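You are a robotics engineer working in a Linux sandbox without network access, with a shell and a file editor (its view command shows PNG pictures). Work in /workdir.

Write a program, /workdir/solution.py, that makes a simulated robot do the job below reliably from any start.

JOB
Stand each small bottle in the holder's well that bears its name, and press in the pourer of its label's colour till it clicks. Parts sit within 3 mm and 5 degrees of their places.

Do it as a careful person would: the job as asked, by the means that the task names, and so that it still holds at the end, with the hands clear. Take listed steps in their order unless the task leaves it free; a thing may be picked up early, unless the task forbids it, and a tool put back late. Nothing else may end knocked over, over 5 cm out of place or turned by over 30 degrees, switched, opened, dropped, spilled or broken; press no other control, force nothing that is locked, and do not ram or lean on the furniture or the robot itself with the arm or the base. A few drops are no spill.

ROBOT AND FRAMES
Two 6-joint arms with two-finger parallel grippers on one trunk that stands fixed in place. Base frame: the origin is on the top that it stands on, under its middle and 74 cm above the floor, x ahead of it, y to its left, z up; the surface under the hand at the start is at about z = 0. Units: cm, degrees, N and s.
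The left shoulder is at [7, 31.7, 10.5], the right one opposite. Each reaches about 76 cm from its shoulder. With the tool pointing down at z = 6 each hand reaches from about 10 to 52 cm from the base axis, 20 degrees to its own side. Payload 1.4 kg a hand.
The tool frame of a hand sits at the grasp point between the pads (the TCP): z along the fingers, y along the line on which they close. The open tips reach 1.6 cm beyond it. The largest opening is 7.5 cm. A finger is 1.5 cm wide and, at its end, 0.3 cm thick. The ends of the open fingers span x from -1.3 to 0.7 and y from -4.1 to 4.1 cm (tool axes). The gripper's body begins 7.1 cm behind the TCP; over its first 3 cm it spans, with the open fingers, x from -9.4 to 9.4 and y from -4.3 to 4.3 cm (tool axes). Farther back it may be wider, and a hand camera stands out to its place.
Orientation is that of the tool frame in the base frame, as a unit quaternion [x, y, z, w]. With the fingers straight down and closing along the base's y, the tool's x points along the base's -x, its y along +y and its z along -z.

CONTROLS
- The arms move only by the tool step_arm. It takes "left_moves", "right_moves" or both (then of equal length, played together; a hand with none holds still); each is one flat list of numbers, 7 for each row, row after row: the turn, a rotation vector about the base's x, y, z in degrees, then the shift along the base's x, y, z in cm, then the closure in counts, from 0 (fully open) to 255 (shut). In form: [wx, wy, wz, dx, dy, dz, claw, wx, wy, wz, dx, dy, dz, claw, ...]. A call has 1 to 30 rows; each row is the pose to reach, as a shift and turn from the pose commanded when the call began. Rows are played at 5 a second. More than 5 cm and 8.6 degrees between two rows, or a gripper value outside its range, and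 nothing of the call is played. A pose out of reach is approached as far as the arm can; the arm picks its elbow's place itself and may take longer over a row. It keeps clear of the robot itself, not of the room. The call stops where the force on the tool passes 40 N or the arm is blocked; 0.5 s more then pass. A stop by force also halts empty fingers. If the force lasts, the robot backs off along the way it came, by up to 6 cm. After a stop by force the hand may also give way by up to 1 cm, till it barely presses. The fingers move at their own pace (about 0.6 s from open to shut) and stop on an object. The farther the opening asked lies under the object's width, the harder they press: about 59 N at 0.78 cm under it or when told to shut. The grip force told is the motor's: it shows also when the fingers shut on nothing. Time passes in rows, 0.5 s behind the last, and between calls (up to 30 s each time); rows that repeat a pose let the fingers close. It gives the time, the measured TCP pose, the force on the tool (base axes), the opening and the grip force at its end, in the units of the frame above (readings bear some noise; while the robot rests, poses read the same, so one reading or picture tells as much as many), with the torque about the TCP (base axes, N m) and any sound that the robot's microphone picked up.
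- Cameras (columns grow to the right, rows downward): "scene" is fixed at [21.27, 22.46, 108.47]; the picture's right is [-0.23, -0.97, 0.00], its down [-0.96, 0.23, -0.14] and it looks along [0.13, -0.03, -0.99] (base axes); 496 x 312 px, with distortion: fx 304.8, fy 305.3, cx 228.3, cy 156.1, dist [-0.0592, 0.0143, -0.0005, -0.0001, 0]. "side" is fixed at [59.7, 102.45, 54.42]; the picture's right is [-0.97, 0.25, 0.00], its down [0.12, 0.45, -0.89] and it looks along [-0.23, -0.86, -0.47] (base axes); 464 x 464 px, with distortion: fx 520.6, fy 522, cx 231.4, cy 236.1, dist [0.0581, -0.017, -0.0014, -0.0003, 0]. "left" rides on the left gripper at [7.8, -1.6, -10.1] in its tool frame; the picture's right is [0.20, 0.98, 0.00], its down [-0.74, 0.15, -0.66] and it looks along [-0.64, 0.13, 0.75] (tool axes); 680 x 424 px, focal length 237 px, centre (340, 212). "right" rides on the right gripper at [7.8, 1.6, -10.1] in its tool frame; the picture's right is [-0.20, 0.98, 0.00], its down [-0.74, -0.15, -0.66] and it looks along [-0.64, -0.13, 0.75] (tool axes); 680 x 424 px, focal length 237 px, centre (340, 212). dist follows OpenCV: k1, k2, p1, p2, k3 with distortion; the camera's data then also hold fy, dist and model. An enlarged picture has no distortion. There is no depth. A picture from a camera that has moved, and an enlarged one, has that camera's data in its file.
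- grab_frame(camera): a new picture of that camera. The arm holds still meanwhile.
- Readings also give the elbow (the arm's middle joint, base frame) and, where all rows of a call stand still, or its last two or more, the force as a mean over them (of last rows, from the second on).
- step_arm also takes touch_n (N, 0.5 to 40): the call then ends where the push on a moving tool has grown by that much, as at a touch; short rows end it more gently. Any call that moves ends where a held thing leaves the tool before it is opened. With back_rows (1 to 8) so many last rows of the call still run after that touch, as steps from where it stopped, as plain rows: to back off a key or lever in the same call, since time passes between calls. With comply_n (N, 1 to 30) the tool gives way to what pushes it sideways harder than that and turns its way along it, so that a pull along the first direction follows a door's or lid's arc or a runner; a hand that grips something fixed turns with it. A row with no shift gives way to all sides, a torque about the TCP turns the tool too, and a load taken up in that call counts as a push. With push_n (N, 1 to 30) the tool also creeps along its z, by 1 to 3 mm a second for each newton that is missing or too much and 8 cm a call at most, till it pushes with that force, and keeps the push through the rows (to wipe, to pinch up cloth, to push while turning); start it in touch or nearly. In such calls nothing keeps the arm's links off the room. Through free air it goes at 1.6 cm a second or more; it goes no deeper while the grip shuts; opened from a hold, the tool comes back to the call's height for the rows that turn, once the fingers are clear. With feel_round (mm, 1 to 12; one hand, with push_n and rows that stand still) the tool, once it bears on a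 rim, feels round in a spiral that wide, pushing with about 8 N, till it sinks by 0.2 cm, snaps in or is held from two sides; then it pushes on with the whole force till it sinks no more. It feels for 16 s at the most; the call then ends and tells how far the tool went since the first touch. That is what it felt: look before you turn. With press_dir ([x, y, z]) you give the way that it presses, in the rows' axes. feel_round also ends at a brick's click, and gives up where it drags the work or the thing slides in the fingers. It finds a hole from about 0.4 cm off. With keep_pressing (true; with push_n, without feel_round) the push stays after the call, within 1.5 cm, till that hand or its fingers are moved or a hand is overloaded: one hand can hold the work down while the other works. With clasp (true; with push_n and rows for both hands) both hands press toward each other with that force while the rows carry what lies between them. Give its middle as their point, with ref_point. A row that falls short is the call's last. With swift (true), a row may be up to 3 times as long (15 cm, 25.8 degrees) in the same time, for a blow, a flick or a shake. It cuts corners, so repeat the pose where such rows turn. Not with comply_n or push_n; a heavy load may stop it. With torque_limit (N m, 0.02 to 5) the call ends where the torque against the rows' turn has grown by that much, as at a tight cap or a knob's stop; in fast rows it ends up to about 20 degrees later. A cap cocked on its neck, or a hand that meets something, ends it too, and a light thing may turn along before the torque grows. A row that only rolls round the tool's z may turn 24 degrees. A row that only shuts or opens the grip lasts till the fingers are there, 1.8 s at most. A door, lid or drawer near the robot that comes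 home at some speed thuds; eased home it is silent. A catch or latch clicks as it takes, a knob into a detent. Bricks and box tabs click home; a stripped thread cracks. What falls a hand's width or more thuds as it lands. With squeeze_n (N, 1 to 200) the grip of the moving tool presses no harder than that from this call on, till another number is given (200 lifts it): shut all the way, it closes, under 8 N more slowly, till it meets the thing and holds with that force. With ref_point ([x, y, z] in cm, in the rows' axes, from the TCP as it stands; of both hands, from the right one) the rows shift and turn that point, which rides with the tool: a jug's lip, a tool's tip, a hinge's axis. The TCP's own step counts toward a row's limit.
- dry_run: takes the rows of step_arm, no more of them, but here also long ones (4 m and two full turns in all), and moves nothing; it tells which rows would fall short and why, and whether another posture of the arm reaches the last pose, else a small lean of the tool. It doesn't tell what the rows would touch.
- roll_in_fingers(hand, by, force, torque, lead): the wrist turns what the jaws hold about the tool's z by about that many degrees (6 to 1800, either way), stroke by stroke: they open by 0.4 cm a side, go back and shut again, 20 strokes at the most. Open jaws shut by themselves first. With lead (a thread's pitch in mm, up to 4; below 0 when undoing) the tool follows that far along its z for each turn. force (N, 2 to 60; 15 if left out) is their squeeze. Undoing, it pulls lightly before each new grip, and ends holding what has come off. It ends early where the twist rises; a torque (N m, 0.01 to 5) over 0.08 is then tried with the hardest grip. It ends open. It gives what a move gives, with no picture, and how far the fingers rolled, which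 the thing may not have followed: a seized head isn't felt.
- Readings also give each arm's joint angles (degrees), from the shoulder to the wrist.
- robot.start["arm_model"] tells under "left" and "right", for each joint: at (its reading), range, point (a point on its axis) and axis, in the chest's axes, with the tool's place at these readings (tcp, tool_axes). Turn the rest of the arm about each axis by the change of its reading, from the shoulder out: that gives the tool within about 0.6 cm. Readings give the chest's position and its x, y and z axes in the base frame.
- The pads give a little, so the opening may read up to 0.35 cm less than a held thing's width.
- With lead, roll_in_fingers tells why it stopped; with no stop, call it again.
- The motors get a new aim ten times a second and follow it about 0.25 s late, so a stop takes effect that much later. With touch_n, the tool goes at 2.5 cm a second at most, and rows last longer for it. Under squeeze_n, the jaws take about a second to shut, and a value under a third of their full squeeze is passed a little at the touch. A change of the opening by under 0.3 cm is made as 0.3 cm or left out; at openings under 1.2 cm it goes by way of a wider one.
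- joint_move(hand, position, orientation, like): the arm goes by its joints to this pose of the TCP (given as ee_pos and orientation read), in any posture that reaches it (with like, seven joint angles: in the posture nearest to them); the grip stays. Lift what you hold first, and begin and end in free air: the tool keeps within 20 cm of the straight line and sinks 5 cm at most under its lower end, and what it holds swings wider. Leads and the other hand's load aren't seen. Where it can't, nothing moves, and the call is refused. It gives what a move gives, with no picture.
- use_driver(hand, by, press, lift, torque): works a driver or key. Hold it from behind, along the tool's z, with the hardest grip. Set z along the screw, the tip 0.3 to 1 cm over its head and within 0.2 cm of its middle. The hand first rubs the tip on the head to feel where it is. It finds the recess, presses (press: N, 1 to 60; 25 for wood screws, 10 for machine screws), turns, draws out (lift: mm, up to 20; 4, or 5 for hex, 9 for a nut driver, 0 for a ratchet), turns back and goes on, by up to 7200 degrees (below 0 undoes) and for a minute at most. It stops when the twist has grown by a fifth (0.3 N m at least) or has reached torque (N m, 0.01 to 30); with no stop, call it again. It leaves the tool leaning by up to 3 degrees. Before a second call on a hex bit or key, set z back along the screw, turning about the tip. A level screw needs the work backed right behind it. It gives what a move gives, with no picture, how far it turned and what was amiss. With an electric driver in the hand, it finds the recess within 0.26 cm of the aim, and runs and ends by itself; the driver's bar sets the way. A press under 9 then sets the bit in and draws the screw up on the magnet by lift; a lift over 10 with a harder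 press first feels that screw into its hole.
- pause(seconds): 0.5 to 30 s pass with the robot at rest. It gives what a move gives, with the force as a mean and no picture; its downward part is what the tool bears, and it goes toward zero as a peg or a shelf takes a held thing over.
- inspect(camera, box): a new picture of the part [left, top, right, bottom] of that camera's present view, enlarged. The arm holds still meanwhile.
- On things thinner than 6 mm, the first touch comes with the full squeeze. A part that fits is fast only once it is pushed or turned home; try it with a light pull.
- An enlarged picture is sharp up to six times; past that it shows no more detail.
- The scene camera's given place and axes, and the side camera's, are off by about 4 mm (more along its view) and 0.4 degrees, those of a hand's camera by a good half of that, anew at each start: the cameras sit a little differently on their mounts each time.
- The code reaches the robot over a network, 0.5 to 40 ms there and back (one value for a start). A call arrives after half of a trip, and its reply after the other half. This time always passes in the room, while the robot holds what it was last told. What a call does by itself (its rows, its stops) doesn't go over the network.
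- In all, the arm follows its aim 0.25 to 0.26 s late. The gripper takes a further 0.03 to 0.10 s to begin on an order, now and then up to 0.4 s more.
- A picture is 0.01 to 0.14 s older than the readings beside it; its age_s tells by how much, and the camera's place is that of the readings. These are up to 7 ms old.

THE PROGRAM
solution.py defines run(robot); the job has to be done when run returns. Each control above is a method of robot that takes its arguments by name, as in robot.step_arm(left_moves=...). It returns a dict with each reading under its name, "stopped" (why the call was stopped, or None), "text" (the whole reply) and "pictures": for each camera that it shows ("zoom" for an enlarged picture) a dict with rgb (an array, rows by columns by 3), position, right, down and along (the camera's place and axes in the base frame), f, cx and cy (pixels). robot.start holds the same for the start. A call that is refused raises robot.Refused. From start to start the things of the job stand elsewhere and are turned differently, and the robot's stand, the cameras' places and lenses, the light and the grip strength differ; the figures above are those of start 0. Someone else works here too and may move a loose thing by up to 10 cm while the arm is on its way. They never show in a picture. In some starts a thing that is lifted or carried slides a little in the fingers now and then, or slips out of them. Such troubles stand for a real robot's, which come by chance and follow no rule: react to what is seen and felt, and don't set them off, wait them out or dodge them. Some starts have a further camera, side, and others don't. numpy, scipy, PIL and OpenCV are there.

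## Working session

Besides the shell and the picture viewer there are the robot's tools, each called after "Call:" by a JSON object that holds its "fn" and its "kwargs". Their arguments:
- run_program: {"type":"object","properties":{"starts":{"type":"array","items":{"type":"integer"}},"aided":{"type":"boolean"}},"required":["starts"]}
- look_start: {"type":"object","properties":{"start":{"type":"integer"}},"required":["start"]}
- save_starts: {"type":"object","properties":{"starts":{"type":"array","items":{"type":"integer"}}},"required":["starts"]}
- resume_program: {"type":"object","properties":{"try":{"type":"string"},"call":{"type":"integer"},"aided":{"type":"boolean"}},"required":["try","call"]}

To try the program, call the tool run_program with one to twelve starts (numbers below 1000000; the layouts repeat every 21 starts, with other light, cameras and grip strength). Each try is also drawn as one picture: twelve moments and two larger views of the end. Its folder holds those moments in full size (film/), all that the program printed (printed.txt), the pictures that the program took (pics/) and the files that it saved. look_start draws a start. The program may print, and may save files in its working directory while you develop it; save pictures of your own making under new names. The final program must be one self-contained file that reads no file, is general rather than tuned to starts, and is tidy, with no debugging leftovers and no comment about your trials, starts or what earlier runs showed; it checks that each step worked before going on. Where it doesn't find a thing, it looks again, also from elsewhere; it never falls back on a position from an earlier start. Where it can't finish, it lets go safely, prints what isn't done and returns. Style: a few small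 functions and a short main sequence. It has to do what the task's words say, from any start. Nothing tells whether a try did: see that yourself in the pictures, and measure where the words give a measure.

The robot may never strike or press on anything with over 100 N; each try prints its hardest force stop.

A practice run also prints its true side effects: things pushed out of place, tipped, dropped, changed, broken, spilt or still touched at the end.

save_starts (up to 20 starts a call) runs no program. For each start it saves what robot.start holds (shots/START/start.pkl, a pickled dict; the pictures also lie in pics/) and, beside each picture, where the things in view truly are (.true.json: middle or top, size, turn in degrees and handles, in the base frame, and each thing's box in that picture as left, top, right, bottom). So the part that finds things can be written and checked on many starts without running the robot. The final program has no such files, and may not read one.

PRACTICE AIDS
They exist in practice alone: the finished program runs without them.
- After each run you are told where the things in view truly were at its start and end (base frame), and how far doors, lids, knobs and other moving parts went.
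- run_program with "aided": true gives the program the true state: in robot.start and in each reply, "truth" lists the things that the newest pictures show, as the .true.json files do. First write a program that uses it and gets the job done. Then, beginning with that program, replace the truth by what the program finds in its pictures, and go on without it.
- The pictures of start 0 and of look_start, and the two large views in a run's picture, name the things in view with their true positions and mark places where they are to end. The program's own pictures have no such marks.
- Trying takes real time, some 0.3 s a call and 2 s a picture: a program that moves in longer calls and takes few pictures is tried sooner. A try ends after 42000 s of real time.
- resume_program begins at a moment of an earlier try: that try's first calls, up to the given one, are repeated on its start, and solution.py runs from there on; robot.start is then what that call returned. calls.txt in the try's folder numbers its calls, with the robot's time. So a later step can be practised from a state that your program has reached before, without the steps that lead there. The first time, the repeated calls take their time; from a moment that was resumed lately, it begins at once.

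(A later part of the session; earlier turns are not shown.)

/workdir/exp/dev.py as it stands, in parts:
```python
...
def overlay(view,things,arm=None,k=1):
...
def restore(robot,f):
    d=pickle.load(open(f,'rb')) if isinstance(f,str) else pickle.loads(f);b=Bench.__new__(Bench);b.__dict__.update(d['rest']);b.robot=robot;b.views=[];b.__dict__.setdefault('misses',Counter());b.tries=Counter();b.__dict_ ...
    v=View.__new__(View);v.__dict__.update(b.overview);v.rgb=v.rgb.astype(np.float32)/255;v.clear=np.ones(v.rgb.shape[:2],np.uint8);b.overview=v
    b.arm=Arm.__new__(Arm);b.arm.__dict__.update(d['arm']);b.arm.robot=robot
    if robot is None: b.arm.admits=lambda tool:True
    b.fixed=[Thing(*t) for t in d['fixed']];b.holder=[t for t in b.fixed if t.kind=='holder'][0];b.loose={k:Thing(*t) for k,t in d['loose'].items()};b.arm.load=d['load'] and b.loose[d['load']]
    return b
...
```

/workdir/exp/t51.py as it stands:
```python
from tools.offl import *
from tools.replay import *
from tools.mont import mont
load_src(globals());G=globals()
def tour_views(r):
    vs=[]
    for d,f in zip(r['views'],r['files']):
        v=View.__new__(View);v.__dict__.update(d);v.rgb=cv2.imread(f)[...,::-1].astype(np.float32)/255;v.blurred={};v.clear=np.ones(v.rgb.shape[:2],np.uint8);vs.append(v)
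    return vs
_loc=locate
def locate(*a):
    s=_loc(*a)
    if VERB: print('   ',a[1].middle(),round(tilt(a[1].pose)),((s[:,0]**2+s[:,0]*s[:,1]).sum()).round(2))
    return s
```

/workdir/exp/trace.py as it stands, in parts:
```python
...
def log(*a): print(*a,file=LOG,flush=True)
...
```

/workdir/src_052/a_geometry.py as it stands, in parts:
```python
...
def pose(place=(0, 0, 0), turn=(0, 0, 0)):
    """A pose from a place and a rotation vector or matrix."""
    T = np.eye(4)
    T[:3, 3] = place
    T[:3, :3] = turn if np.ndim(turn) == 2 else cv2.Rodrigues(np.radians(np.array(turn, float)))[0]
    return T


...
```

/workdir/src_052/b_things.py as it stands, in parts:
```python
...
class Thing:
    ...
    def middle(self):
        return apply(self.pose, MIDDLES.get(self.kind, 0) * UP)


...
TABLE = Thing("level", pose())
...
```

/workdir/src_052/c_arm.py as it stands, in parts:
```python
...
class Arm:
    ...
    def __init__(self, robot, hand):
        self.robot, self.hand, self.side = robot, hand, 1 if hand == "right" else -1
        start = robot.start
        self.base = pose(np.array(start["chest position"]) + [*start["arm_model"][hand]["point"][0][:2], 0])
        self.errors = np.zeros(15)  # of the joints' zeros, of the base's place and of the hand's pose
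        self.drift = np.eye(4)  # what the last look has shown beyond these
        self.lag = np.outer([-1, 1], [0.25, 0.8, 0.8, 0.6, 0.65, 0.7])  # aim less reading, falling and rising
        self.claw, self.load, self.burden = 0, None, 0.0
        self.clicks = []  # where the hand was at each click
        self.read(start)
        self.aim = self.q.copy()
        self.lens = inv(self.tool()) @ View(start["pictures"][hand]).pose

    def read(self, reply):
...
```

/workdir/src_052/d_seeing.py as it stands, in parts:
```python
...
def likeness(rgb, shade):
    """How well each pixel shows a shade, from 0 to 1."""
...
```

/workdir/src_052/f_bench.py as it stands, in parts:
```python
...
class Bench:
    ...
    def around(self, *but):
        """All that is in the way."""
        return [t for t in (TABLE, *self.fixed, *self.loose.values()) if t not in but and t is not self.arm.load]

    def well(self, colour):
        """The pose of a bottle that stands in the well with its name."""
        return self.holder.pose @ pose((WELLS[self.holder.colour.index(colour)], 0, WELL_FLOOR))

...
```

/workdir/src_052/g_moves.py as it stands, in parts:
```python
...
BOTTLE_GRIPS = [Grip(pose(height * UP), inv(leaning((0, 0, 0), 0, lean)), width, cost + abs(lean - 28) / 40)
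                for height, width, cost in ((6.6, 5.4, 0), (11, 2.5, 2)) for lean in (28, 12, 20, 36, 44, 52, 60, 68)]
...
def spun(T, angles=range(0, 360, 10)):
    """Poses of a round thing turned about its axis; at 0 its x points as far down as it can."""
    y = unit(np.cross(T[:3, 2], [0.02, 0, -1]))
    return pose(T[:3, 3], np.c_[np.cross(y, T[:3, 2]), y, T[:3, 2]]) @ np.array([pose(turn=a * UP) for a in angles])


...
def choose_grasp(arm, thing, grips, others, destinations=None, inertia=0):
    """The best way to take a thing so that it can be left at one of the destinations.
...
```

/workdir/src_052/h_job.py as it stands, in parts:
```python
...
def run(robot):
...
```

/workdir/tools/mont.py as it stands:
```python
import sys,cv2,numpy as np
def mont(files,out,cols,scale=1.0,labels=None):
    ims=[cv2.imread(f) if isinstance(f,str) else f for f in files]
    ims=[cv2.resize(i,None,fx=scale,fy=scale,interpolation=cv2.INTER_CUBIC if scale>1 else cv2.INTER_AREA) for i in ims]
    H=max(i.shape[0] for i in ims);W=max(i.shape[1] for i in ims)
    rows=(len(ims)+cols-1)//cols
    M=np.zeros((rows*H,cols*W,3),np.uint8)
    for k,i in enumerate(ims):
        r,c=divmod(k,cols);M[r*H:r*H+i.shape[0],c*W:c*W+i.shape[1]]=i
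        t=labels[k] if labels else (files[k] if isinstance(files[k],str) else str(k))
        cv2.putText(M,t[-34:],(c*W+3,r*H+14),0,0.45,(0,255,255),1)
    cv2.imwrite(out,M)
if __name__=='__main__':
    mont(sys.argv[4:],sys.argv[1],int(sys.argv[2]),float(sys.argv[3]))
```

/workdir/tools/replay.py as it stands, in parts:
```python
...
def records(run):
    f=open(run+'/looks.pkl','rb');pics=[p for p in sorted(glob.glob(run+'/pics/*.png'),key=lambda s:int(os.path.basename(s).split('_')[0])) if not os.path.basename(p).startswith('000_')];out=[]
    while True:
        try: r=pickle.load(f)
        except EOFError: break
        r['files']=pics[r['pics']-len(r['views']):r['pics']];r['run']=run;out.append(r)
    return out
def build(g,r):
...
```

```bash
cd /workdir; cat > tools/fresh.py <<'EOF'
import sys,pickle
s=pickle.load(open('/workdir/shots/%s/start.pkl'%sys.argv[1],'rb'))
t=open('exp/fresh.py').read().replace("pickle.load(open('/workdir/shots/%d/start.pkl'%FRESH,'rb'))",repr({k:s[k] for k in('arm_model','chest position')}))
open('exp/freshN.py','w').write(t)
EOF
python3 - 187 < tools/fresh.py; echo "FRESH=187" > exp/state.py; tools/build.sh exp/dev.py exp/trace.py exp/state.py exp/freshN.py; cat tools/offl.py tools/replay.py
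python3 - <<'EOF'
exec(open('exp/t51.py').read().split('_loc=locate')[0])
b=restore(None,'runs/054_start187/state227.pkl');g=b.loose['bottle','green'];arm=b.arm
for grip in BOTTLE_GRIPS:
    print(grip.width,round(grip.cost,2),round(choose_grasp(arm,g,[grip],b.around(g,TABLE)).cost,2),round(choose_grasp(arm,g,[grip],b.around(g,TABLE),spun(b.well('green'))).cost,2))
EOF
```

```text
1657 solution.py
import glob,pickle,json
from tools.util import *
def load_src(g,*extra):
    for f in sorted(glob.glob('/workdir/src/*.py'))+['/workdir/exp/dev.py',*extra]: exec(compile(open(f).read(),f,'exec'),g)
def thaw(g,ds):
    out=[]
    for d in ds:
        v=g['View'].__new__(g['View']);v.__dict__.update(d);v.rgb=d['rgb'].astype(np.float32)/255;v.blurred={};v.clear=np.ones(v.rgb.shape[:2],np.uint8);out.append(v)
    return out
def load_survey(g,f):
    d=pickle.load(open(f,'rb'));vs=thaw(g,d['views']);th=[g['Thing'](*t) for t in d['things']]
    sc=[v for v in vs if v.pose[2,3]>80];h=g['Thing']('holder',th[0].pose,th[0].colour);g['locate'](sc,h,(1,1,1,.01,.01,.01),.6,.15)
    for v in sc: v.pose[:3,3]-=h.pose[:3,3]-th[0].pose[:3,3]
    s=int(f.split('start')[-1].split('/')[0]);s=28 if s%21==7 else s%21
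    T=g['true_things']({'truth':[x for f in glob.glob(f'shots/{s}/pics/*.true.json') for x in json.load(open(f))['things']]})
    return d,vs,th,T
def crops(g,vs,x,r=6,n=160,extra=()):
    out=[]
    for v in vs:
        p=g['apply'](x.pose,(0,0,4));L=g['apply'](np.linalg.inv(v.pose),p);uv=v.project(p)
        if L[2]<3 or not v.holds(uv): continue
        k=n/2/(r*v.f[0]/L[2]);M=np.array([[k,0,n/2-k*uv[0]],[0,k,n/2-k*uv[1]]])
        im=cv2.warpAffine((v.rgb[...,::-1]**.75*255).astype(np.uint8),M,(n,n),flags=cv2.INTER_CUBIC)
        for X,*_ in g['outlines'](x)+list(extra):
            h=cv2.convexHull((v.project(g['apply'](x.pose,X))@M[:,:2].T+M[:,2]).astype(np.float32))[:,0]
            for a,b in zip(h,np.roll(h,-1,0)):
                for u in np.arange(0,1,5/max(np.linalg.norm(b-a),5)): cv2.circle(im,tuple(np.rint(a+u*(b-a)).astype(int)),0,(0,255,255),-1)
        if x.kind=='pourer':
            for u in v.project(g['apply'](x.pose,g['SPOUT']))@M[:,:2].T+M[:,2]: cv2.circle(im,tuple(np.rint(u).astype(int)),1,(255,0,255),-1)
        out.append(im)
    return out
import pickle,glob,os,cv2,numpy as np
def records(run):
    f=open(run+'/looks.pkl','rb');pics=[p for p in sorted(glob.glob(run+'/pics/*.png'),key=lambda s:int(os.path.basename(s).split('_')[0])) if not os.path.basename(p).startswith('000_')];out=[]
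    while True:
        try: r=pickle.load(f)
        except EOFError: break
        r['files']=pics[r['pics']-len(r['views']):r['pics']];r['run']=run;out.append(r)
    return out
def build(g,r):
    vs=[]
    for d,f in zip(r['views'],r['files']):
        v=g['View'].__new__(g['View']);v.__dict__.update(d);v.rgb=cv2.imread(f)[...,::-1].astype(np.float32)/255;v.blurred={};v.clear=np.ones(v.rgb.shape[:2],np.uint8);vs.append(v)
    class A:
        lens=r['lens'];drift=np.eye(4);load=None;opening=r['opening']
        def tool(s): return r['tool']@s.drift
        def held(s): return s.tool()@s.load.pose if s.load else s.tool()
    a=A();sp={}
    for k,p,c,s,l in r['things']:
        t=g['Thing'](k,p.copy(),c);sp[t]=s
        if l: a.load=t
    return a,vs,sp
def centre(g,a,t):
    return g['apply'](a.held() if t is a.load else t.pose,(0,0,4.0 if t.kind=='pourer' else 5.9))
5.4 0.0 0.82 1.49
5.4 0.4 1.2 1.22
5.4 0.2 1.17 1.25
5.4 0.2 1.68 2.79
5.4 0.4 11.81 13.01
5.4 0.6 inf inf
5.4 0.8 inf inf
5.4 1.0 inf inf
2.5 2.0 2.48 2.48
2.5 2.4 inf inf
2.5 2.2 2.68 2.68
2.5 2.2 2.71 2.71
2.5 2.4 2.92 2.93
2.5 2.6 3.33 3.34
2.5 2.8 4.38 4.39
2.5 3.0 9.26 9.28
```

Call:
{"fn": "resume_program", "kwargs": {"try": "052_start187", "call": 235, "aided": true}}

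```text
start 187: the program ran to its end; ended at 941 s after 420 calls; force stops 0; side effects: none; picture: runs/056_start187/film.png
truly, at the start (base frame, cm): spiced rum bottle middle [28.0, 12.0, 5.9], turned 135.0 degrees; peach syrup bottle middle [35.3, 3.8, 5.9], turned 42.0 degrees; basil syrup bottle middle [40.1, -4.6, 5.9], turned -82.0 degrees; cacao syrup bottle middle [70.0, -15.4, 5.9], turned 144.0 degrees; blue pourer middle [52.2, -54.4, 1.5], turned 24.0 degrees; orange pourer middle [39.4, -49.8, 1.5], turned -112.0 degrees; green pourer middle [21.7, 3.7, 1.5], turned 112.0 degrees; red pourer middle [16.8, -17.5, 1.5], turned -68.0 degrees; pourer block middle [31.1, -25.5, 1.4], turned -45.0 degrees; leaflet middle [53.4, 11.6, 13.3], turned -37.0 degrees
truly, at the end (base frame, cm): spiced rum bottle middle [31.0, -7.6, 6.9], turned 118.0 degrees; peach syrup bottle middle [17.9, 14.5, 2.7], turned 151.0 degrees; basil syrup bottle middle [42.9, -19.6, 6.9], turned -85.0 degrees; cacao syrup bottle middle [70.0, -15.4, 5.9], turned 144.0 degrees; blue pourer middle [31.0, -7.6, 14.8], turned 72.0 degrees; orange pourer middle [39.2, -44.1, 1.5], turned -32.0 degrees; green pourer middle [42.9, -19.6, 14.8], turned 27.0 degrees; red pourer middle [16.0, -13.9, 1.5], turned 60.0 degrees; pourer block middle [31.1, -25.5, 1.4], turned -45.0 degrees
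Setback: the orange bottle has moved.
Not done: the orange bottle is not in its well.
Not done: the orange pourer has not clicked into its bottle.
Not done: the red bottle is not in its well.
Not done: the red pourer has not clicked into its bottle.
```

```bash
cd /workdir; grep -nE '^(>>|!!|==|saved)' runs/056_start187/log.txt | grep -vE '>> (lower|line_up|reach_for|take|bring|feed|let_go)' | cut -c1-450; grep -n -A22 -m1 '>> set_aside orange bottle' runs/056_start187/log.txt | cut -c1-240; ls runs/055* -d
```

```text
13:>> calibrate ('blue', 'orange', 'green', 'red') holder
65:== survey 78s | None block [ 30.9 -25.4  -0. ] 0 | blue bottle [30.2 -7.8  7. ] 0 | orange bottle [ 49.3 -25.4   1.5] 99 | green bottle [39.3 -4.5  6. ] 0 | red bottle [ 69.5 -14.8   6. ] 0 | blue pourer [ 52.  -53.    1.5] 90 | orange pourer [ 38.2 -44.7   1.5] 90 | green pourer [19.9  2.7  1.5] 90 | red pourer [ 16.4 -13.9   1.1] 89
66:>> set_aside orange bottle
67:saved 77 set_aside
70:!! reach_for there is no way to reach the orange bottle
71:!! take there is no way to reach the orange bottle
72:!! set_aside there is no way to reach the orange bottle
73:>> set_aside blue pourer
74:saved 77 set_aside
105:>> set_aside orange bottle
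106:saved 101 set_aside
109:!! reach_for there is no way to reach the orange bottle
110:!! take there is no way to reach the orange bottle
111:!! set_aside there is no way to reach the orange bottle
112:>> set_aside orange bottle
113:saved 105 set_aside
116:!! reach_for there is no way to reach the orange bottle
117:!! take there is no way to reach the orange bottle
118:!! set_aside there is no way to reach the orange bottle
119:>> turn_round orange bottle
120:saved 105 turn_round
121:>> set_aside orange bottle
122:saved 105 set_aside
125:!! reach_for there is no way to reach the orange bottle
126:!! take there is no way to reach the orange bottle
127:!! set_aside there is no way to reach the orange bottle
128:!! turn_round there is no way to reach the orange bottle
129:>> stand green bottle
130:saved 105 stand
177:>> set_aside orange bottle
178:saved 143 set_aside
181:!! reach_for there is no way to reach the orange bottle
182:!! take there is no way to reach the orange bottle
183:!! set_aside there is no way to reach the orange bottle
184:>> set_aside orange bottle
185:saved 147 set_aside
188:!! reach_for there is no way to reach the orange bottle
189:!! take there is no way to reach the orange bottle
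190:!! set_aside there is no way to reach the orange bottle
191:>> turn_round orange bottle
192:saved 147 turn_round
193:>> set_aside orange bottle
194:saved 147 set_aside
197:!! reach_for there is no way to reach the orange bottle
198:!! take there is no way to reach the orange bottle
199:!! set_aside there is no way to reach the orange bottle
200:!! turn_round there is no way to reach the orange bottle
201:>> insert blue pourer
202:saved 147 insert
263:>> set_aside orange bottle
264:saved 201 set_aside
267:!! reach_for there is no way to reach the orange bottle
268:!! take there is no way to reach the orange bottle
269:!! set_aside there is no way to reach the orange bottle
270:>> set_aside orange bottle
271:saved 205 set_aside
274:!! reach_for there is no way to reach the orange bottle
275:!! take there is no way to reach the orange bottle
276:!! set_aside there is no way to reach the orange bottle
277:>> turn_round orange bottle
278:saved 205 turn_round
279:>> set_aside orange bottle
280:saved 205 set_aside
283:!! reach_for there is no way to reach the orange bottle
284:!! take there is no way to reach the orange bottle
285:!! set_aside there is no way to reach the orange bottle
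286:!! turn_round there is no way to reach the orange bottle
287:>> press blue pourer
288:saved 205 press
312:>> set_aside orange bottle
313:saved 228 set_aside
316:!! reach_for there is no way to reach the orange bottle
317:!! take there is no way to reach the orange bottle
318:!! set_aside there is no way to reach the orange bottle
319:>> set_aside orange bottle
320:saved 232 set_aside
323:!! reach_for there is no way to reach the orange bottle
324:!! take there is no way to reach the orange bottle
325:!! set_aside there is no way to reach the orange bottle
326:>> turn_round orange bottle
327:saved 232 turn_round
328:>> set_aside orange bottle
329:saved 232 set_aside
332:!! reach_for there is no way to reach the orange bottle
333:!! take there is no way to reach the orange bottle
334:!! set_aside there is no way to reach the orange bottle
335:!! turn_round there is no way to reach the orange bottle
336:>> insert green pourer
337:saved 232 insert
391:>> set_aside orange bottle
392:saved 281 set_aside
395:!! reach_for there is no way to reach the orange bottle
396:!! take there is no way to reach the orange bottle
397:!! set_aside there is no way to reach the orange bottle
398:>> set_aside orange bottle
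399:saved 283 set_aside
402:!! reach_for there is no way to reach the orange bottle
403:!! take there is no way to reach the orange bottle
404:!! set_aside there is no way to reach the orange bottle
405:>> turn_round orange bottle
406:saved 283 turn_round
407:>> set_aside orange bottle
408:saved 283 set_aside
411:!! reach_for there is no way to reach the orange bottle
412:!! take there is no way to reach the orange bottle
413:!! set_aside there is no way to reach the orange bottle
414:!! turn_round there is no way to reach the orange bottle
415:>> press green pourer
416:saved 283 press
441:>> set_aside orange bottle
442:saved 308 set_aside
445:!! reach_for there is no way to reach the orange bottle
446:!! take there is no way to reach the orange bottle
447:!! set_aside there is no way to reach the orange bottle
448:>> set_aside orange bottle
449:saved 310 set_aside
452:!! reach_for there is no way to reach the orange bottle
453:!! take there is no way to reach the orange bottle
454:!! set_aside there is no way to reach the orange bottle
455:>> turn_round orange bottle
456:saved 310 turn_round
457:>> set_aside orange bottle
458:saved 310 set_aside
461:!! reach_for there is no way to reach the orange bottle
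462:!! take there is no way to reach the orange bottle
463:!! set_aside there is no way to reach the orange bottle
464:!! turn_round there is no way to reach the orange bottle
481:== survey 24s | None block [ 30.9 -25.4  -0. ] 0 | blue bottle [30.2 -7.8  7. ] 0 | orange bottle [ 49.1 -25.3   1.6] 94 | green bottle [ 42.4 -19.5   7. ] 0 | red bottle [ 69.5 -14.8   6. ] 0 | blue pourer [30.3 -7.6 13.6] 0 | orange pourer [ 38.6 -44.9   1.6] 90 | green pourer [ 42.5 -19.4  13.5] 0 | red pourer [ 16.4 -14.9   1.6] 90
482:>> set_aside orange bottle
483:saved 330 set_aside
486:!! reach_for there is no way to reach the orange bottle
487:!! take there is no way to reach the orange bottle
488:!! set_aside there is no way to reach the orange bottle
489:>> set_aside orange bottle
490:saved 332 set_aside
493:!! reach_for there is no way to reach the orange bottle
494:!! take there is no way to reach the orange bottle
495:!! set_aside there is no way to reach the orange bottle
496:>> turn_round orange bottle
497:saved 332 turn_round
498:>> set_aside orange bottle
499:saved 332 set_aside
502:!! reach_for there is no way to reach the orange bottle
503:!! take there is no way to reach the orange bottle
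504:!! set_aside there is no way to reach the orange bottle
505:!! turn_round there is no way to reach the orange bottle
538:== survey 63s | None block [ 30.9 -25.4  -0. ] 0 | blue bottle [30.2 -7.8  7. ] 0 | orange bottle [17.1 14.5  2.8] 88 | green bottle [ 42.4 -19.5   7. ] 0 | red bottle [ 69.5 -14.8   6. ] 0 | blue pourer [30.3 -7.6 13.6] 0 | orange pourer [ 38.  -44.6   1.5] 90 | green pourer [ 42.5 -19.4  13.5] 0 | red pourer [ 16.4 -13.9   1.2] 89
539:>> set_aside orange bottle
540:saved 378 set_aside
543:!! reach_for there is no way to reach the orange bottle
544:!! take there is no way to reach the orange bottle
545:!! set_aside there is no way to reach the orange bottle
546:>> turn_round orange bottle
547:saved 378 turn_round
548:>> set_aside orange bottle
549:saved 378 set_aside
560:!! reach_for the orange bottle has moved
561:!! take the orange bottle has moved
562:!! set_aside the orange bottle has moved
563:!! turn_round the orange bottle has moved
564:>> back_out
565:saved 393 back_out
587:== survey 28s | None block [ 30.9 -25.4  -0. ] 0 | blue bottle [30.2 -7.8  7. ] 0 | orange bottle [ 49.1 -25.4   1.6] 96 | green bottle [ 42.4 -19.5   7. ] 0 | red bottle [ 69.5 -14.8   6. ] 0 | blue pourer [30.3 -7.6 13.6] 0 | orange pourer [ 38.6 -44.9   1.5] 90 | green pourer [ 42.5 -19.4  13.5] 0 | red pourer [ 16.4 -14.9   1.5] 90
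588:>> set_aside orange bottle
589:saved 417 set_aside
592:!! reach_for there is no way to reach the orange bottle
593:!! take there is no way to reach the orange bottle
594:!! set_aside there is no way to reach the orange bottle
595:>> set_aside orange bottle
596:saved 419 set_aside
599:!! reach_for there is no way to reach the orange bottle
600:!! take there is no way to reach the orange bottle
601:!! set_aside there is no way to reach the orange bottle
602:>> turn_round orange bottle
603:saved 419 turn_round
604:>> set_aside orange bottle
605:saved 419 set_aside
608:!! reach_for there is no way to reach the orange bottle
609:!! take there is no way to reach the orange bottle
610:!! set_aside there is no way to reach the orange bottle
611:!! turn_round there is no way to reach the orange bottle
613:== end 555s 420 calls
66:>> set_aside orange bottle
67-saved 77 set_aside
68->> take orange bottle
69->> reach_for orange bottle
70-!! reach_for there is no way to reach the orange bottle
71-!! take there is no way to reach the orange bottle
72-!! set_aside there is no way to reach the orange bottle
73->> set_aside blue pourer
74-saved 77 set_aside
75->> take blue pourer
76->> reach_for blue pourer
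77-78 t=464.7 n5 held [36.56  3.09 23.98] aim-q [ 0.08  0.8  -0.39  0.47  0.37  0.47] F [-1.85 -2.56 -2.71] op 5.18 
78-80 t=472.3 n32 held [ 50.89 -51.09   8.05] aim-q [-0.43  1.73 -0.18  1.24  0.81 -0.72] F [-0.1 -0.4  0. ] op 5.18 
79- look d030 hand [ 0.06  0.02 -0.08  0.05  0.    0.01] | h 0.0  | pb [0.85 0.58] [-0.43 -0.09 -0.   -0.06 -0.03 -1.58]
80-83 t=474.2 n5 held [ 50.95 -51.08   7.94] aim-q [-0.42  1.74 -0.25  1.27  0.82 -0.62] F [0.24 0.32 0.96] op 5.18 
81-84 t=476.1 n7 held [ 51.24 -52.18   4.61] aim-q [-0.57  1.35  0.65 -0.88 -0.48 -0.58] F [-0.2  0.7 -0.2] op 5.18 
82-85 t=478.2 n8 held [ 51.04 -52.26   4.16] aim-q [-0.48  1.3  -0.06 -0.16 -0.42  0.67] F [1.3 0.  1.1] op 5.18 
83- look d031 hand [ 0.    0.06  0.08  0.1   0.05 -0.  ] | h 0.0  | pb [0.84 0.52] [-0.02 -0.09 -0.01 -0.15 -0.07  0.32]
84-88 t=480.5 n8 held [ 51.4  -53.02   2.01] aim-q [-0.44  1.42 -0.18 -0.58 -0.64 -0.69] F [-1.2  1.  -0.1] op 5.18 
85-<< reach_for 21.3s (3, 1.0)
86-89 t=482.2 n5 held [ 51.41 -53.03   1.97] aim-q [-0.44  1.4  -0.22 -0.51 -0.64 -0.7 ] F [-2.92  1.93  0.97] op 2.84 
87-90 t=484.9 n11 held [ 50.09 -50.64   5.35] aim-q [-0.42  1.27 -0.78  0.44 -0.52 -0.57] F [-2.8  1.6 -0.8] op 2.84 
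88-<< take 25.1s ls: cannot access 'runs/055*': No such file or directory
```

```bash
cd /workdir; sed -n 548,560p runs/056_start187/log.txt | cut -c1-260; ls runs/056_start187 | grep look | tail -6; cd runs/056_start187; python3 ../../tools/mont.py ../../v/m.jpg 2 1 $(ls d*look_0.jpg | tail -3)
```

```text
>> set_aside orange bottle
saved 378 set_aside
>> take orange bottle
>> reach_for orange bottle
381 t=889.3 n5 held [36.66  3.12 24.21] aim-q [ 0.22  0.74 -0.29  0.68  0.23  0.49] F [-0.62 -1.24 -0.79] op 7.45 
382 t=892.4 n12 held [16.64 11.37 10.5 ] aim-q [ 0.19  0.89  0.48 -0.52 -0.39 -0.73] F [ 0.8 -0.3  1.2] op 7.45 
 look d087 hand [ 0.02 -0.01 -0.07  0.04 -0.01 -0.  ] | h 0.0  | bo [0.23 0.39] [-0.06  0.09  0.01 -0.09  0.02  0.7 ]
 look d088 hand [ 0.    0.   -0.    0.07 -0.02 -0.  ] | h 0.0  | bo [0.47 0.31] [-0.05 -0.   -0.01 -0.11  0.03  0.35]
388 t=894.5 n5 held [16.66 11.38 10.39] aim-q [ 0.2   0.91  0.36 -0.35 -0.38 -0.53] F [0.13 0.29 1.23] op 7.45 
389 t=896.8 n9 held [17.75 15.24  4.77] aim-q [-0.4   1.28  0.34 -0.28 -0.49 -0.47] F [-0.6  0.2  0.6] op 7.45 
 look d089 hand [ 0.03  0.04  0.14 -0.07 -0.   -0.06] | h 0.0  | bo [0.16 0.32] [-0.3  -0.01  0.01  0.12 -0.    2.63]
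 look d090 hand [-0.   -0.05  0.24  0.04  0.1  -0.02] | h 0.0  | bo [0.41 0.  ] [ 0.24  0.62  0.01 -0.07 -0.13  4.45]
!! reach_for the orange bottle has moved
d062_look_0.jpg
d087_look_0.jpg
d088_look_0.jpg
d089_look_0.jpg
d090_look_0.jpg
looks.pkl
```

View /workdir/v/m.jpg

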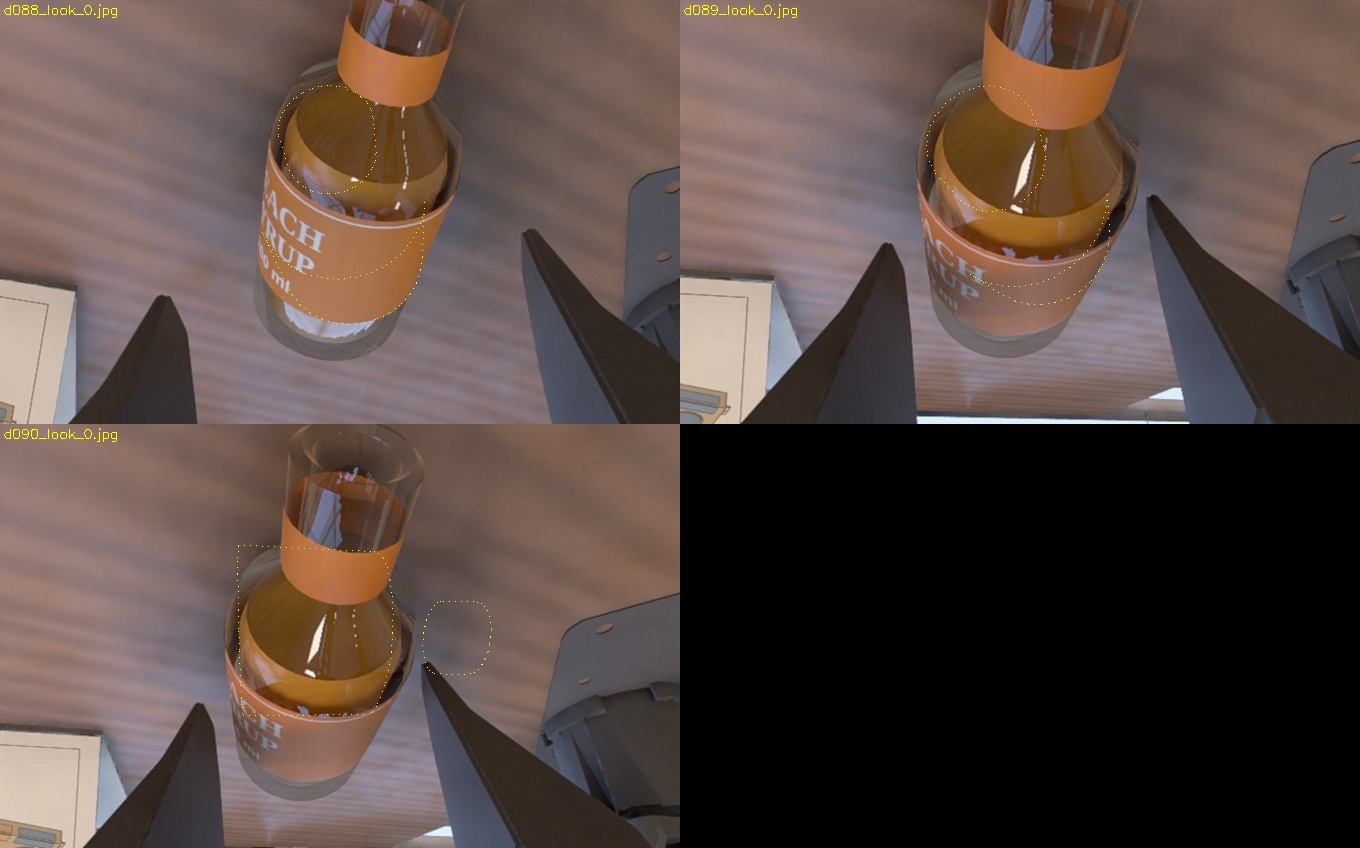

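```bash
cd /workdir; python3 - <<'EOF'
exec(open('exp/t51.py').read().split('_loc=locate')[0])
R=[r for r in records('runs/056_start187') if r['by']!='tour' and r['id']>=87]
fs=[]
for r in (R[0],R[2]):
    a,vs,sp=build(G,r)
    t=[t for t in sp if t.kind=='bottle'][0]
    print(r['id'],t.middle(),t.pose[:3,2],[ (x['name'],x.get('middle'),x) for x in r['truth'] if 'peach' in x['name']])
    v=vs[-1]
    cv2.imwrite(f'v/a{r["id"]}.jpg',overlay(v,[t]));cv2.imwrite(f'v/b{r["id"]}.jpg',255*likeness(cv2.GaussianBlur(v.rgb,(0,0),1),'orange'))
    h=cv2.cvtColor(cv2.GaussianBlur(v.rgb,(0,0),2),cv2.COLOR_RGB2HSV)
    print([ (p,h[p[1],p[0]]) for p in ((380,270),(360,300),(100,200),(560,100),(380,130),(390,70))])
    fs+=[f'v/a{r["id"]}.jpg',f'v/b{r["id"]}.jpg']
import subprocess;subprocess.run(['python3','tools/mont.py','v/m.jpg','2','1',*fs])
EOF
```

```text
87 [17.14 14.47  2.79] [0.11 0.99 0.03] [('peach syrup bottle', None, {'name': 'peach syrup bottle', 'centre': [17.9, 14.5, 2.7], 'size': [5.4, 5.4, 11.8], 'yaw': 151.0, 'tilt': 90, 'foot_top_z': [-1.0, 6.3]})]
[((380, 270), array([5.13, 0.19, 0.37], dtype=float32)), ((360, 300), array([336.44,   0.08,   0.39], dtype=float32)), ((100, 200), array([27.  ,  0.21,  0.82], dtype=float32)), ((560, 100), array([20.95,  0.47,  0.49], dtype=float32)), ((380, 130), array([18.17,  0.36,  0.26], dtype=float32)), ((390, 70), array([16.26,  0.37,  0.33], dtype=float32))]
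89 [18.05 16.61  2.02] [-0.18 -0.95  0.26] [('peach syrup bottle', None, {'name': 'peach syrup bottle', 'centre': [17.9, 14.5, 2.7], 'size': [5.4, 5.4, 11.8], 'yaw': 151.0, 'tilt': 90, 'foot_top_z': [-1.0, 6.3]})]
[((380, 270), array([7.67, 0.26, 0.33], dtype=float32)), ((360, 300), array([215.32,   0.16,   0.65], dtype=float32)), ((100, 200), array([18.25,  0.24,  0.28], dtype=float32)), ((560, 100), array([19.72,  0.43,  0.41], dtype=float32)), ((380, 130), array([25.23,  0.67,  0.28], dtype=float32)), ((390, 70), array([17.09,  0.58,  0.27], dtype=float32))][ WARN:0@0.387] global loadsave.cpp:1063 imwrite_ Unsupported depth image for selected encoder is fallbacked to CV_8U.
```

View /workdir/v/m.jpg

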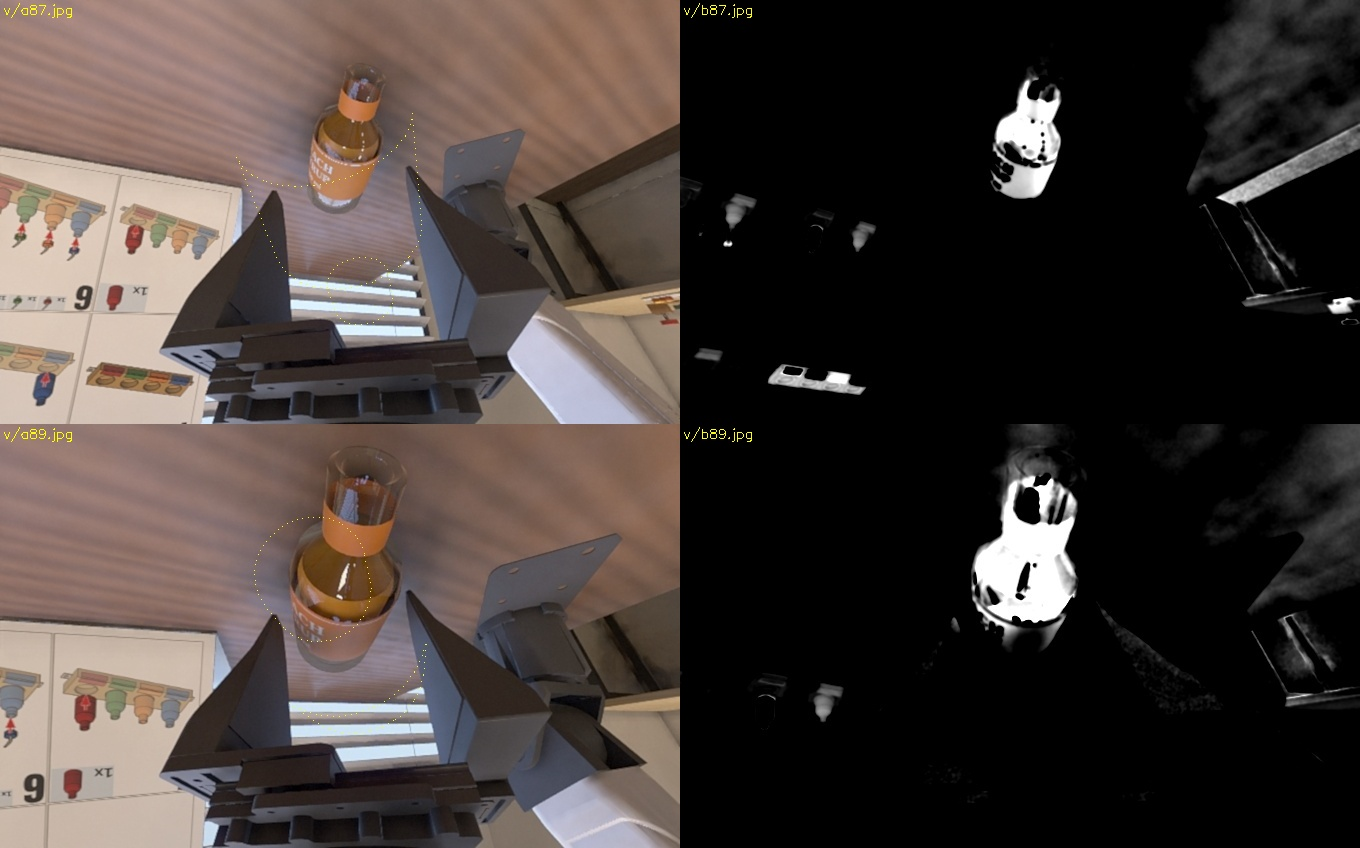

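```bash
cd /workdir; cat > solution.py <<'EOF'
def run(robot):
    r=robot.pause(seconds=0.5)
    print({k:v for k,v in robot.start.items() if k.startswith('right') or k in('heard','stopped')})
    for c in ('right','scene'):
        r=robot.grab_frame(camera=c)
        for t in r.get('truth',[]):
            if 'bottle' in t['name']: print(c,{k:t.get(k) for k in('name','centre','yaw','tilt')})
EOF
```

```text
(no output)
```

Call:
{"fn": "resume_program", "kwargs": {"try": "052_start187", "call": 197, "aided": true}}

```text
start 187: the program ran to its end; ended at 271 s after 3 calls; force stops 0; side effects: sp peach is still touched; picture: runs/057_start187/film.png
truly, at the start (base frame, cm): spiced rum bottle middle [28.0, 12.0, 5.9], turned 135.0 degrees; peach syrup bottle middle [35.3, 3.8, 5.9], turned 42.0 degrees; basil syrup bottle middle [40.1, -4.6, 5.9], turned -82.0 degrees; cacao syrup bottle middle [70.0, -15.4, 5.9], turned 144.0 degrees; blue pourer middle [52.2, -54.4, 1.5], turned 24.0 degrees; orange pourer middle [39.4, -49.8, 1.5], turned -112.0 degrees; green pourer middle [21.7, 3.7, 1.5], turned 112.0 degrees; red pourer middle [16.8, -17.5, 1.5], turned -68.0 degrees; pourer block middle [31.1, -25.5, 1.4], turned -45.0 degrees; leaflet middle [53.4, 11.6, 13.3], turned -37.0 degrees
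truly, at the end (base frame, cm): spiced rum bottle middle [30.9, -7.7, 6.9], turned 118.0 degrees; peach syrup bottle middle [35.4, 3.6, 7.6], turned 45.0 degrees; basil syrup bottle middle [40.1, -4.6, 5.9], turned -82.0 degrees; cacao syrup bottle middle [70.0, -15.4, 5.9], turned 144.0 degrees; blue pourer middle [52.2, -54.4, 1.5], turned 24.0 degrees; orange pourer middle [38.8, -43.8, 1.5], turned -32.0 degrees; green pourer middle [19.9, 3.6, 1.5], turned -121.0 degrees; red pourer middle [16.0, -13.9, 1.5], turned 60.0 degrees; leaflet middle [53.4, 11.6, 13.3], turned -37.0 degrees; pourer block middle [31.1, -25.5, 1.4], turned -45.0 degrees
{'stopped': None, 'right_ee_pos': [35.32, 4.33, 11.29], 'right_orientation': [-0.171, 0.967, 0.021, 0.189], 'right_contact_force': [-3.3, -3.2, -3.3], 'right_wrist_torque': [0.06, -0.02, 0.03], 'right_opening': 5.11, 'right_finger_force': 59.8, 'right_joint angles': [51.4, 32.3, 0.0, 65.6, 63.8, 102.4, 29.4], 'right_elbow': [16.11, -17.39, 32.79], "right joints allow a turn about the tool's z of": [90.0, -150.0]}
right {'name': 'spiced rum bottle', 'centre': [30.9, -7.7, 6.9], 'yaw': 118.0, 'tilt': 0}
right {'name': 'peach syrup bottle', 'centre': [35.4, 3.6, 7.6], 'yaw': 45.0, 'tilt': 3}
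right {'name': 'basil syrup bottle', 'centre': [40.1, -4.6, 5.9], 'yaw': -82.0, 'tilt': 0}
right {'name': 'cacao syrup bottle', 'centre': [70.0, -15.4, 5.9], 'yaw': 144.0, 'tilt': 0}
scene {'name': 'spiced rum bottle', 'centre': [30.9, -7.7, 6.9], 'yaw': 118.0, 'tilt': 0}
scene {'name': 'peach syrup bottle', 'centre': [35.4, 3.6, 7.6], 'yaw': 45.0, 'tilt': 3}
scene {'name': 'basil syrup bottle', 'centre': [40.1, -4.6, 5.9], 'yaw': -82.0, 'tilt': 0}
scene {'name': 'cacao syrup bottle', 'centre': [70.0, -15.4, 5.9], 'yaw': 144.0, 'tilt': 0}
```

Call:
{"fn": "resume_program", "kwargs": {"try": "052_start187", "call": 198, "aided": true}}

```text
start 187: the program ran to its end; ended at 276 s after 3 calls; force stops 0; side effects: sp peach is still touched; picture: runs/058_start187/film.png
truly, at the start (base frame, cm): spiced rum bottle middle [28.0, 12.0, 5.9], turned 135.0 degrees; peach syrup bottle middle [35.3, 3.8, 5.9], turned 42.0 degrees; basil syrup bottle middle [40.1, -4.6, 5.9], turned -82.0 degrees; cacao syrup bottle middle [70.0, -15.4, 5.9], turned 144.0 degrees; blue pourer middle [52.2, -54.4, 1.5], turned 24.0 degrees; orange pourer middle [39.4, -49.8, 1.5], turned -112.0 degrees; green pourer middle [21.7, 3.7, 1.5], turned 112.0 degrees; red pourer middle [16.8, -17.5, 1.5], turned -68.0 degrees; pourer block middle [31.1, -25.5, 1.4], turned -45.0 degrees; leaflet middle [53.4, 11.6, 13.3], turned -37.0 degrees
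truly, at the end (base frame, cm): spiced rum bottle middle [30.9, -7.7, 6.9], turned 118.0 degrees; peach syrup bottle middle [39.7, -12.4, 9.7], turned 19.0 degrees; basil syrup bottle middle [40.1, -4.6, 5.9], turned -82.0 degrees; cacao syrup bottle middle [70.0, -15.4, 5.9], turned 144.0 degrees; blue pourer middle [52.2, -54.4, 1.5], turned 24.0 degrees; orange pourer middle [38.8, -43.8, 1.5], turned -32.0 degrees; green pourer middle [19.9, 3.6, 1.5], turned -121.0 degrees; red pourer middle [16.0, -13.9, 1.5], turned 60.0 degrees; pourer block middle [31.1, -25.5, 1.4], turned -45.0 degrees; leaflet middle [53.4, 11.6, 13.3], turned -37.0 degrees
{'stopped': None, 'right_ee_pos': [38.65, -11.9, 13.21], 'right_orientation': [0.087, 0.972, 0.008, 0.217], 'right_contact_force': [1.7, 1.6, 1.6], 'right_wrist_torque': [0.14, -0.06, 0.06], 'right_opening': 5.0, 'right_finger_force': 51.6, 'right_joint angles': [31.0, 9.9, 0.0, 92.8, 56.2, 103.7, 38.7], 'right_elbow': [11.61, -26.59, 36.49], "right joints allow a turn about the tool's z of": [80.0, -160.0]}
right {'name': 'spiced rum bottle', 'centre': [30.9, -7.7, 6.9], 'yaw': 118.0, 'tilt': 0}
right {'name': 'peach syrup bottle', 'centre': [39.7, -12.4, 9.7], 'yaw': 19.0, 'tilt': 35}
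right {'name': 'basil syrup bottle', 'centre': [40.1, -4.6, 5.9], 'yaw': -82.0, 'tilt': 0}
right {'name': 'cacao syrup bottle', 'centre': [70.0, -15.4, 5.9], 'yaw': 144.0, 'tilt': 0}
scene {'name': 'spiced rum bottle', 'centre': [30.9, -7.7, 6.9], 'yaw': 118.0, 'tilt': 0}
scene {'name': 'peach syrup bottle', 'centre': [39.7, -12.4, 9.7], 'yaw': 19.0, 'tilt': 35}
scene {'name': 'basil syrup bottle', 'centre': [40.1, -4.6, 5.9], 'yaw': -82.0, 'tilt': 0}
scene {'name': 'cacao syrup bottle', 'centre': [70.0, -15.4, 5.9], 'yaw': 144.0, 'tilt': 0}
```

```bash
cd /workdir; python3 - <<'EOF'
import glob,re,numpy as np
n={'b':0,'p':0}
for f in sorted(glob.glob('runs/0[3-5]*/log.txt')):
    L=open(f).read().split('\n');kind=None
    for i,l in enumerate(L):
        if l.startswith('>> take'): name=l[8:];kind=name.split()[1][0]+name[0]
        if l.startswith('<< take'):
            n[kind[0]]+=1
            ops=[re.search(r'op ([\d.]+)',x).group(1) for x in L[i-2:i+6] if ' op ' in x and x[0].isdigit()][:3]
            stop=[x for x in L[i:i+4] if 'stopped' in x]
            looks=[x for x in L[i:i+14] if x.startswith(' look')][:2]
            if stop: print(f[5:-8],name,ops,'STOP',stop[0][-110:]);continue
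            for x in looks[:1]:
                m=re.search(r'\| %s \[([^\]]*)\] \[([^\]]*)\]'%kind,x)
                if m:
                    s=np.array(m.group(1).split(),float);d=np.array(m.group(2).split(),float)
                    if s.max()<0.5 or np.linalg.norm(d[:3])>.55 or np.linalg.norm(d[3:])>(5 if kind[0]=='b' else 12): print(f[5:-8],name,ops,x[6:10],s,d)
        if l.startswith('!! take') and 'left the tool' in l: print(f[5:-8],name,'LEFT IN TAKE')
print(n)
EOF
grep -h -o "stopped': '[^']*" runs/0[3-5]*/log.txt | sed 's/[0-9.]\+/N/g' | sort | uniq -c
```

```text
040_start102 red bottle ['5.32', '5.32', '2.42'] d083 [0.24 0.01] [ 1.1   0.23  0.41 -0.45  1.9   0.08]
040_start103 red bottle ['5.32', '5.32', '0.0'] STOP  'stopped in row 10 (right hand)': 'the held thing left the tool; the commanded pose is now the measured one'}
040_start103 red bottle ['5.32', '5.29', '5.29'] d069 [0.77 0.44] [ 0.25  0.04 -0.04 -0.69  5.25  0.53]
040_start108 orange pourer ['1.38', '1.38', '1.38'] d027 [0.35 0.42] [-0.04 -0.04  0.08  0.47 -1.08  1.01]
040_start110 green pourer ['1.45', '1.44', '1.45'] d022 [0.63 0.  ] [ 0.53 -0.04  0.57  0.14 -1.02  0.17]
040_start111 red pourer ['0.49', '0.49', '0.49'] d021 [0.33 0.31] [-0.1  -0.01  0.03  0.12 -0.11  0.26]
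040_start98 orange pourer ['0.46', '0.46', '0.46'] d023 [0.05 0.42] [ 0.24 -0.12 -0.22  0.08  0.02  0.55]
041_start115 orange pourer LEFT IN TAKE
041_start115 orange pourer ['0.49', '0.49', '0.49'] d053 [0.64 0.57] [ 0.32 -0.76 -0.04  0.45  0.   -6.28]
041_start116 orange bottle ['5.28', '5.28', '5.28'] d045 [0.49 0.34] [ 0.32 -0.02  0.01 -0.34  2.15  0.07]
041_start116 red bottle LEFT IN TAKE
041_start119 orange pourer ['0.48', '0.48', '0.48'] d022 [0.06 0.21] [ 0.13 -0.11 -0.2   0.15  0.04  0.35]
041_start122 blue bottle ['5.32', '5.32', '5.32'] d052 [0.91 0.92] [ 0.32  0.03 -0.01 -0.76  5.33  0.3 ]
041_start122 red bottle ['5.32', '5.32', '5.32'] d072 [0.87 0.82] [ 0.39  0.05  0.03 -0.86  5.58  0.94]
041_start123 green pourer ['1.42', '1.42', '1.42'] d026 [0.18 0.25] [-0.18  0.01  0.22 -0.4   0.01 -0.71]
041_start123 blue bottle LEFT IN TAKE
042_start123 blue pourer LEFT IN TAKE
042_start123 blue bottle LEFT IN TAKE
042_start124 red pourer ['2.86', '2.86', '2.86'] d097 [0.01 0.47] [ 0.    0.01  0.02 -0.01 -0.05  0.04]
042_start127 blue pourer ['0.66', '0.66', '0.66'] d022 [0.81 0.64] [ 0.31 -0.12 -0.56  0.8   3.51 -0.89]
042_start128 red pourer LEFT IN TAKE
042_start129 blue pourer ['2.86', '2.86', '0.0'] STOP  'stopped in row 22 (right hand)': 'the held thing left the tool; the commanded pose is now the measured one'}
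042_start129 red pourer LEFT IN TAKE
042_start132 red pourer ['0.47', '0.47', '0.47'] d021 [0.38 0.06] [-0.02 -0.01  0.12 -0.23  0.73 -0.6 ]
042_start132 blue bottle ['5.33', '5.33', '5.33'] d025 [0.87 0.92] [ 0.29  0.01  0.02 -0.57  5.31  0.31]
042_start132 red bottle ['5.33', '5.33', '5.33'] d052 [0.87 0.68] [ 0.3   0.04 -0.01 -1.06  5.52  0.66]
043_start126 blue pourer ['1.41', '1.41', '1.41'] d022 [0.45 0.32] [-0.04  0.15  0.15 -0.19  2.85 -0.05]
043_start140 orange pourer ['0.47', '0.47', '0.47'] d022 [0.09 0.18] [-0.04 -0.05 -0.16  0.05 -0.03  0.15]
043_start141 red bottle ['5.33', '5.33', '5.33'] d050 [0.84 0.88] [ 0.26 -0.01  0.17 -0.66  4.96  0.24]
043_start142 blue bottle ['5.32', '5.32', '5.32'] d032 [0.83 0.82] [ 0.17  0.04 -0.07 -1.08  5.17  0.33]
043_start144 green pourer ['1.4', '1.4', '1.4'] d027 [0.21 0.23] [-0.    0.03  0.18 -0.18 -0.1  -0.32]
043_start147 blue pourer ['1.4', '1.4', '1.4'] d022 [0.41 0.29] [-0.16  0.07  0.31  0.06  3.15  0.09]
043_start147 orange pourer ['0.43', '0.43', '0.43'] d028 [0.67 0.63] [-0.12  0.59 -0.48  1.26  7.23  3.03]
044_start126 blue pourer ['1.41', '1.41', '1.41'] d022 [0.44 0.24] [-0.15  0.06  0.19 -0.34  3.25 -0.54]
044_start126 green pourer ['2.87', '2.87', '0.0'] STOP ', 'stopped in row 6 (left hand)': 'the held thing left the tool; the commanded pose is now the measured one'}
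044_start148 blue pourer ['0.43', '0.43', '0.43'] d022 [0.48 0.07] [-0.06 -0.08  0.07 -0.01 -0.12  0.06]
044_start148 orange pourer ['2.91', '2.91', '2.91'] d073 [0.39 0.33] [ 0.15 -0.04 -0.01  0.07 -0.09 -0.19]
044_start148 orange pourer ['2.85', '2.85', '0.0'] STOP , 'stopped in row 8 (right hand)': 'the held thing left the tool; the commanded pose is now the measured one'}
044_start150 red pourer LEFT IN TAKE
044_start153 red pourer ['0.5', '0.5', '0.5'] d021 [0.36 0.25] [-0.09  0.14  0.06 -0.58  0.34 -1.3 ]
044_start153 blue bottle ['5.33', '5.33', '5.31'] d025 [0.84 0.92] [ 0.35  0.05  0.07 -0.9   6.09  0.62]
044_start153 red bottle ['5.31', '5.31', '5.31'] d048 [0.88 0.76] [ 0.33  0.06  0.01 -1.08  5.55  0.82]
044_start156 red bottle ['5.34', '5.34', '0.0'] STOP , 'stopped in row 7 (right hand)': 'the held thing left the tool; the commanded pose is now the measured one'}
044_start156 red bottle ['5.38', '5.38', '5.38'] d096 [0.23 0.21] [ 0.7  -0.04  0.35  0.53  1.04  0.7 ]
044_start156 red bottle ['5.28', '5.28', '5.28'] d104 [0.92 0.72] [ 0.   -0.    0.64 -0.25 -1.44  0.48]
044_start157 orange pourer ['0.46', '0.46', '0.0'] STOP , 'stopped in row 8 (right hand)': 'the held thing left the tool; the commanded pose is now the measured one'}
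044_start157 green pourer ['3.0', '3.0', '3.0'] d072 [0.48 0.21] [-0.49  0.   -0.23 -0.32  0.76  0.38]
044_start159 red bottle ['5.31', '5.31', '5.31'] d053 [0.79 0.68] [ 0.33 -0.04  0.14 -0.24  5.02  0.24]
046_start169 red bottle LEFT IN TAKE
049_start162 red bottle ['5.31', '5.14', '0.0'] STOP  'stopped in row 13 (right hand)': 'the held thing left the tool; the commanded pose is now the measured one'}
049_start162 red bottle ['5.34', '5.34', '5.3'] d043 [0.8 0.9] [ 0.54 -0.23 -0.05 -0.66  4.1   2.17]
050_start174 red pourer ['0.49', '0.49', '0.49'] d021 [0.32 0.06] [-0.2   0.15  0.31 -0.35  0.46 -0.93]
050_start174 red bottle ['5.32', '5.32', '5.32'] d049 [0.89 0.81] [ 0.38  0.04  0.02 -1.33  5.68  0.38]
050_start178 orange pourer ['0.46', '0.46', '0.48'] d027 [0.66 0.79] [ 0.21 -0.48 -0.21  0.14  0.71 -3.92]
050_start179 orange pourer ['2.86', '2.86', '0.0'] STOP , 'stopped in row 6 (right hand)': 'the held thing left the tool; the commanded pose is now the measured one'}
050_start181 blue bottle ['5.36', '5.36', '5.07'] d037 [0.17 0.  ] [-0.17  0.15 -0.31 -1.13  0.88  0.62]
050_start181 red pourer ['2.86', '2.86', '0.0'] STOP  'stopped in row 11 (right hand)': 'the held thing left the tool; the commanded pose is now the measured one'}
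050_start182 orange pourer ['0.48', '0.48', '0.48'] d022 [0.06 0.19] [ 0.1  -0.1  -0.2   0.12  0.02  0.31]
050_start182 red pourer ['2.91', '2.91', '0.0'] STOP , 'stopped in row 5 (right hand)': 'the held thing left the tool; the commanded pose is now the measured one'}
050_start182 blue bottle ['5.31', '5.31', '5.31'] d047 [0.84 0.88] [ 0.26 -0.    0.07 -0.72  5.6   0.24]
050_start183 blue bottle ['5.32', '5.32', '5.32'] d041 [0.86 0.73] [ 0.24  0.09  0.01 -0.75  5.47  0.76]
050_start184 red pourer ['0.46', '0.46', '0.0'] STOP , 'stopped in row 7 (right hand)': 'the held thing left the tool; the commanded pose is now the measured one'}
050_start186 green pourer ['1.38', '1.38', '1.38'] d027 [0.21 0.16] [ 0.22  0.08  0.02  0.08 -0.92  0.11]
{'b': 304, 'p': 537}
      2 stopped': 'stopped in row N (left hand): the force on the tool passed its limit at N N (the readings are from after the stop); the commanded pose is now the measured one
      5 stopped': 'stopped in row N (left hand): the held thing left the tool; the commanded pose is now the measured one
      2 stopped': 'stopped in row N (right hand): the arm was blocked (hand on something outside); the commanded pose is now the measured one
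     15 stopped': 'stopped in row N (right hand): the held thing left the tool; the commanded pose is now the measured one
```

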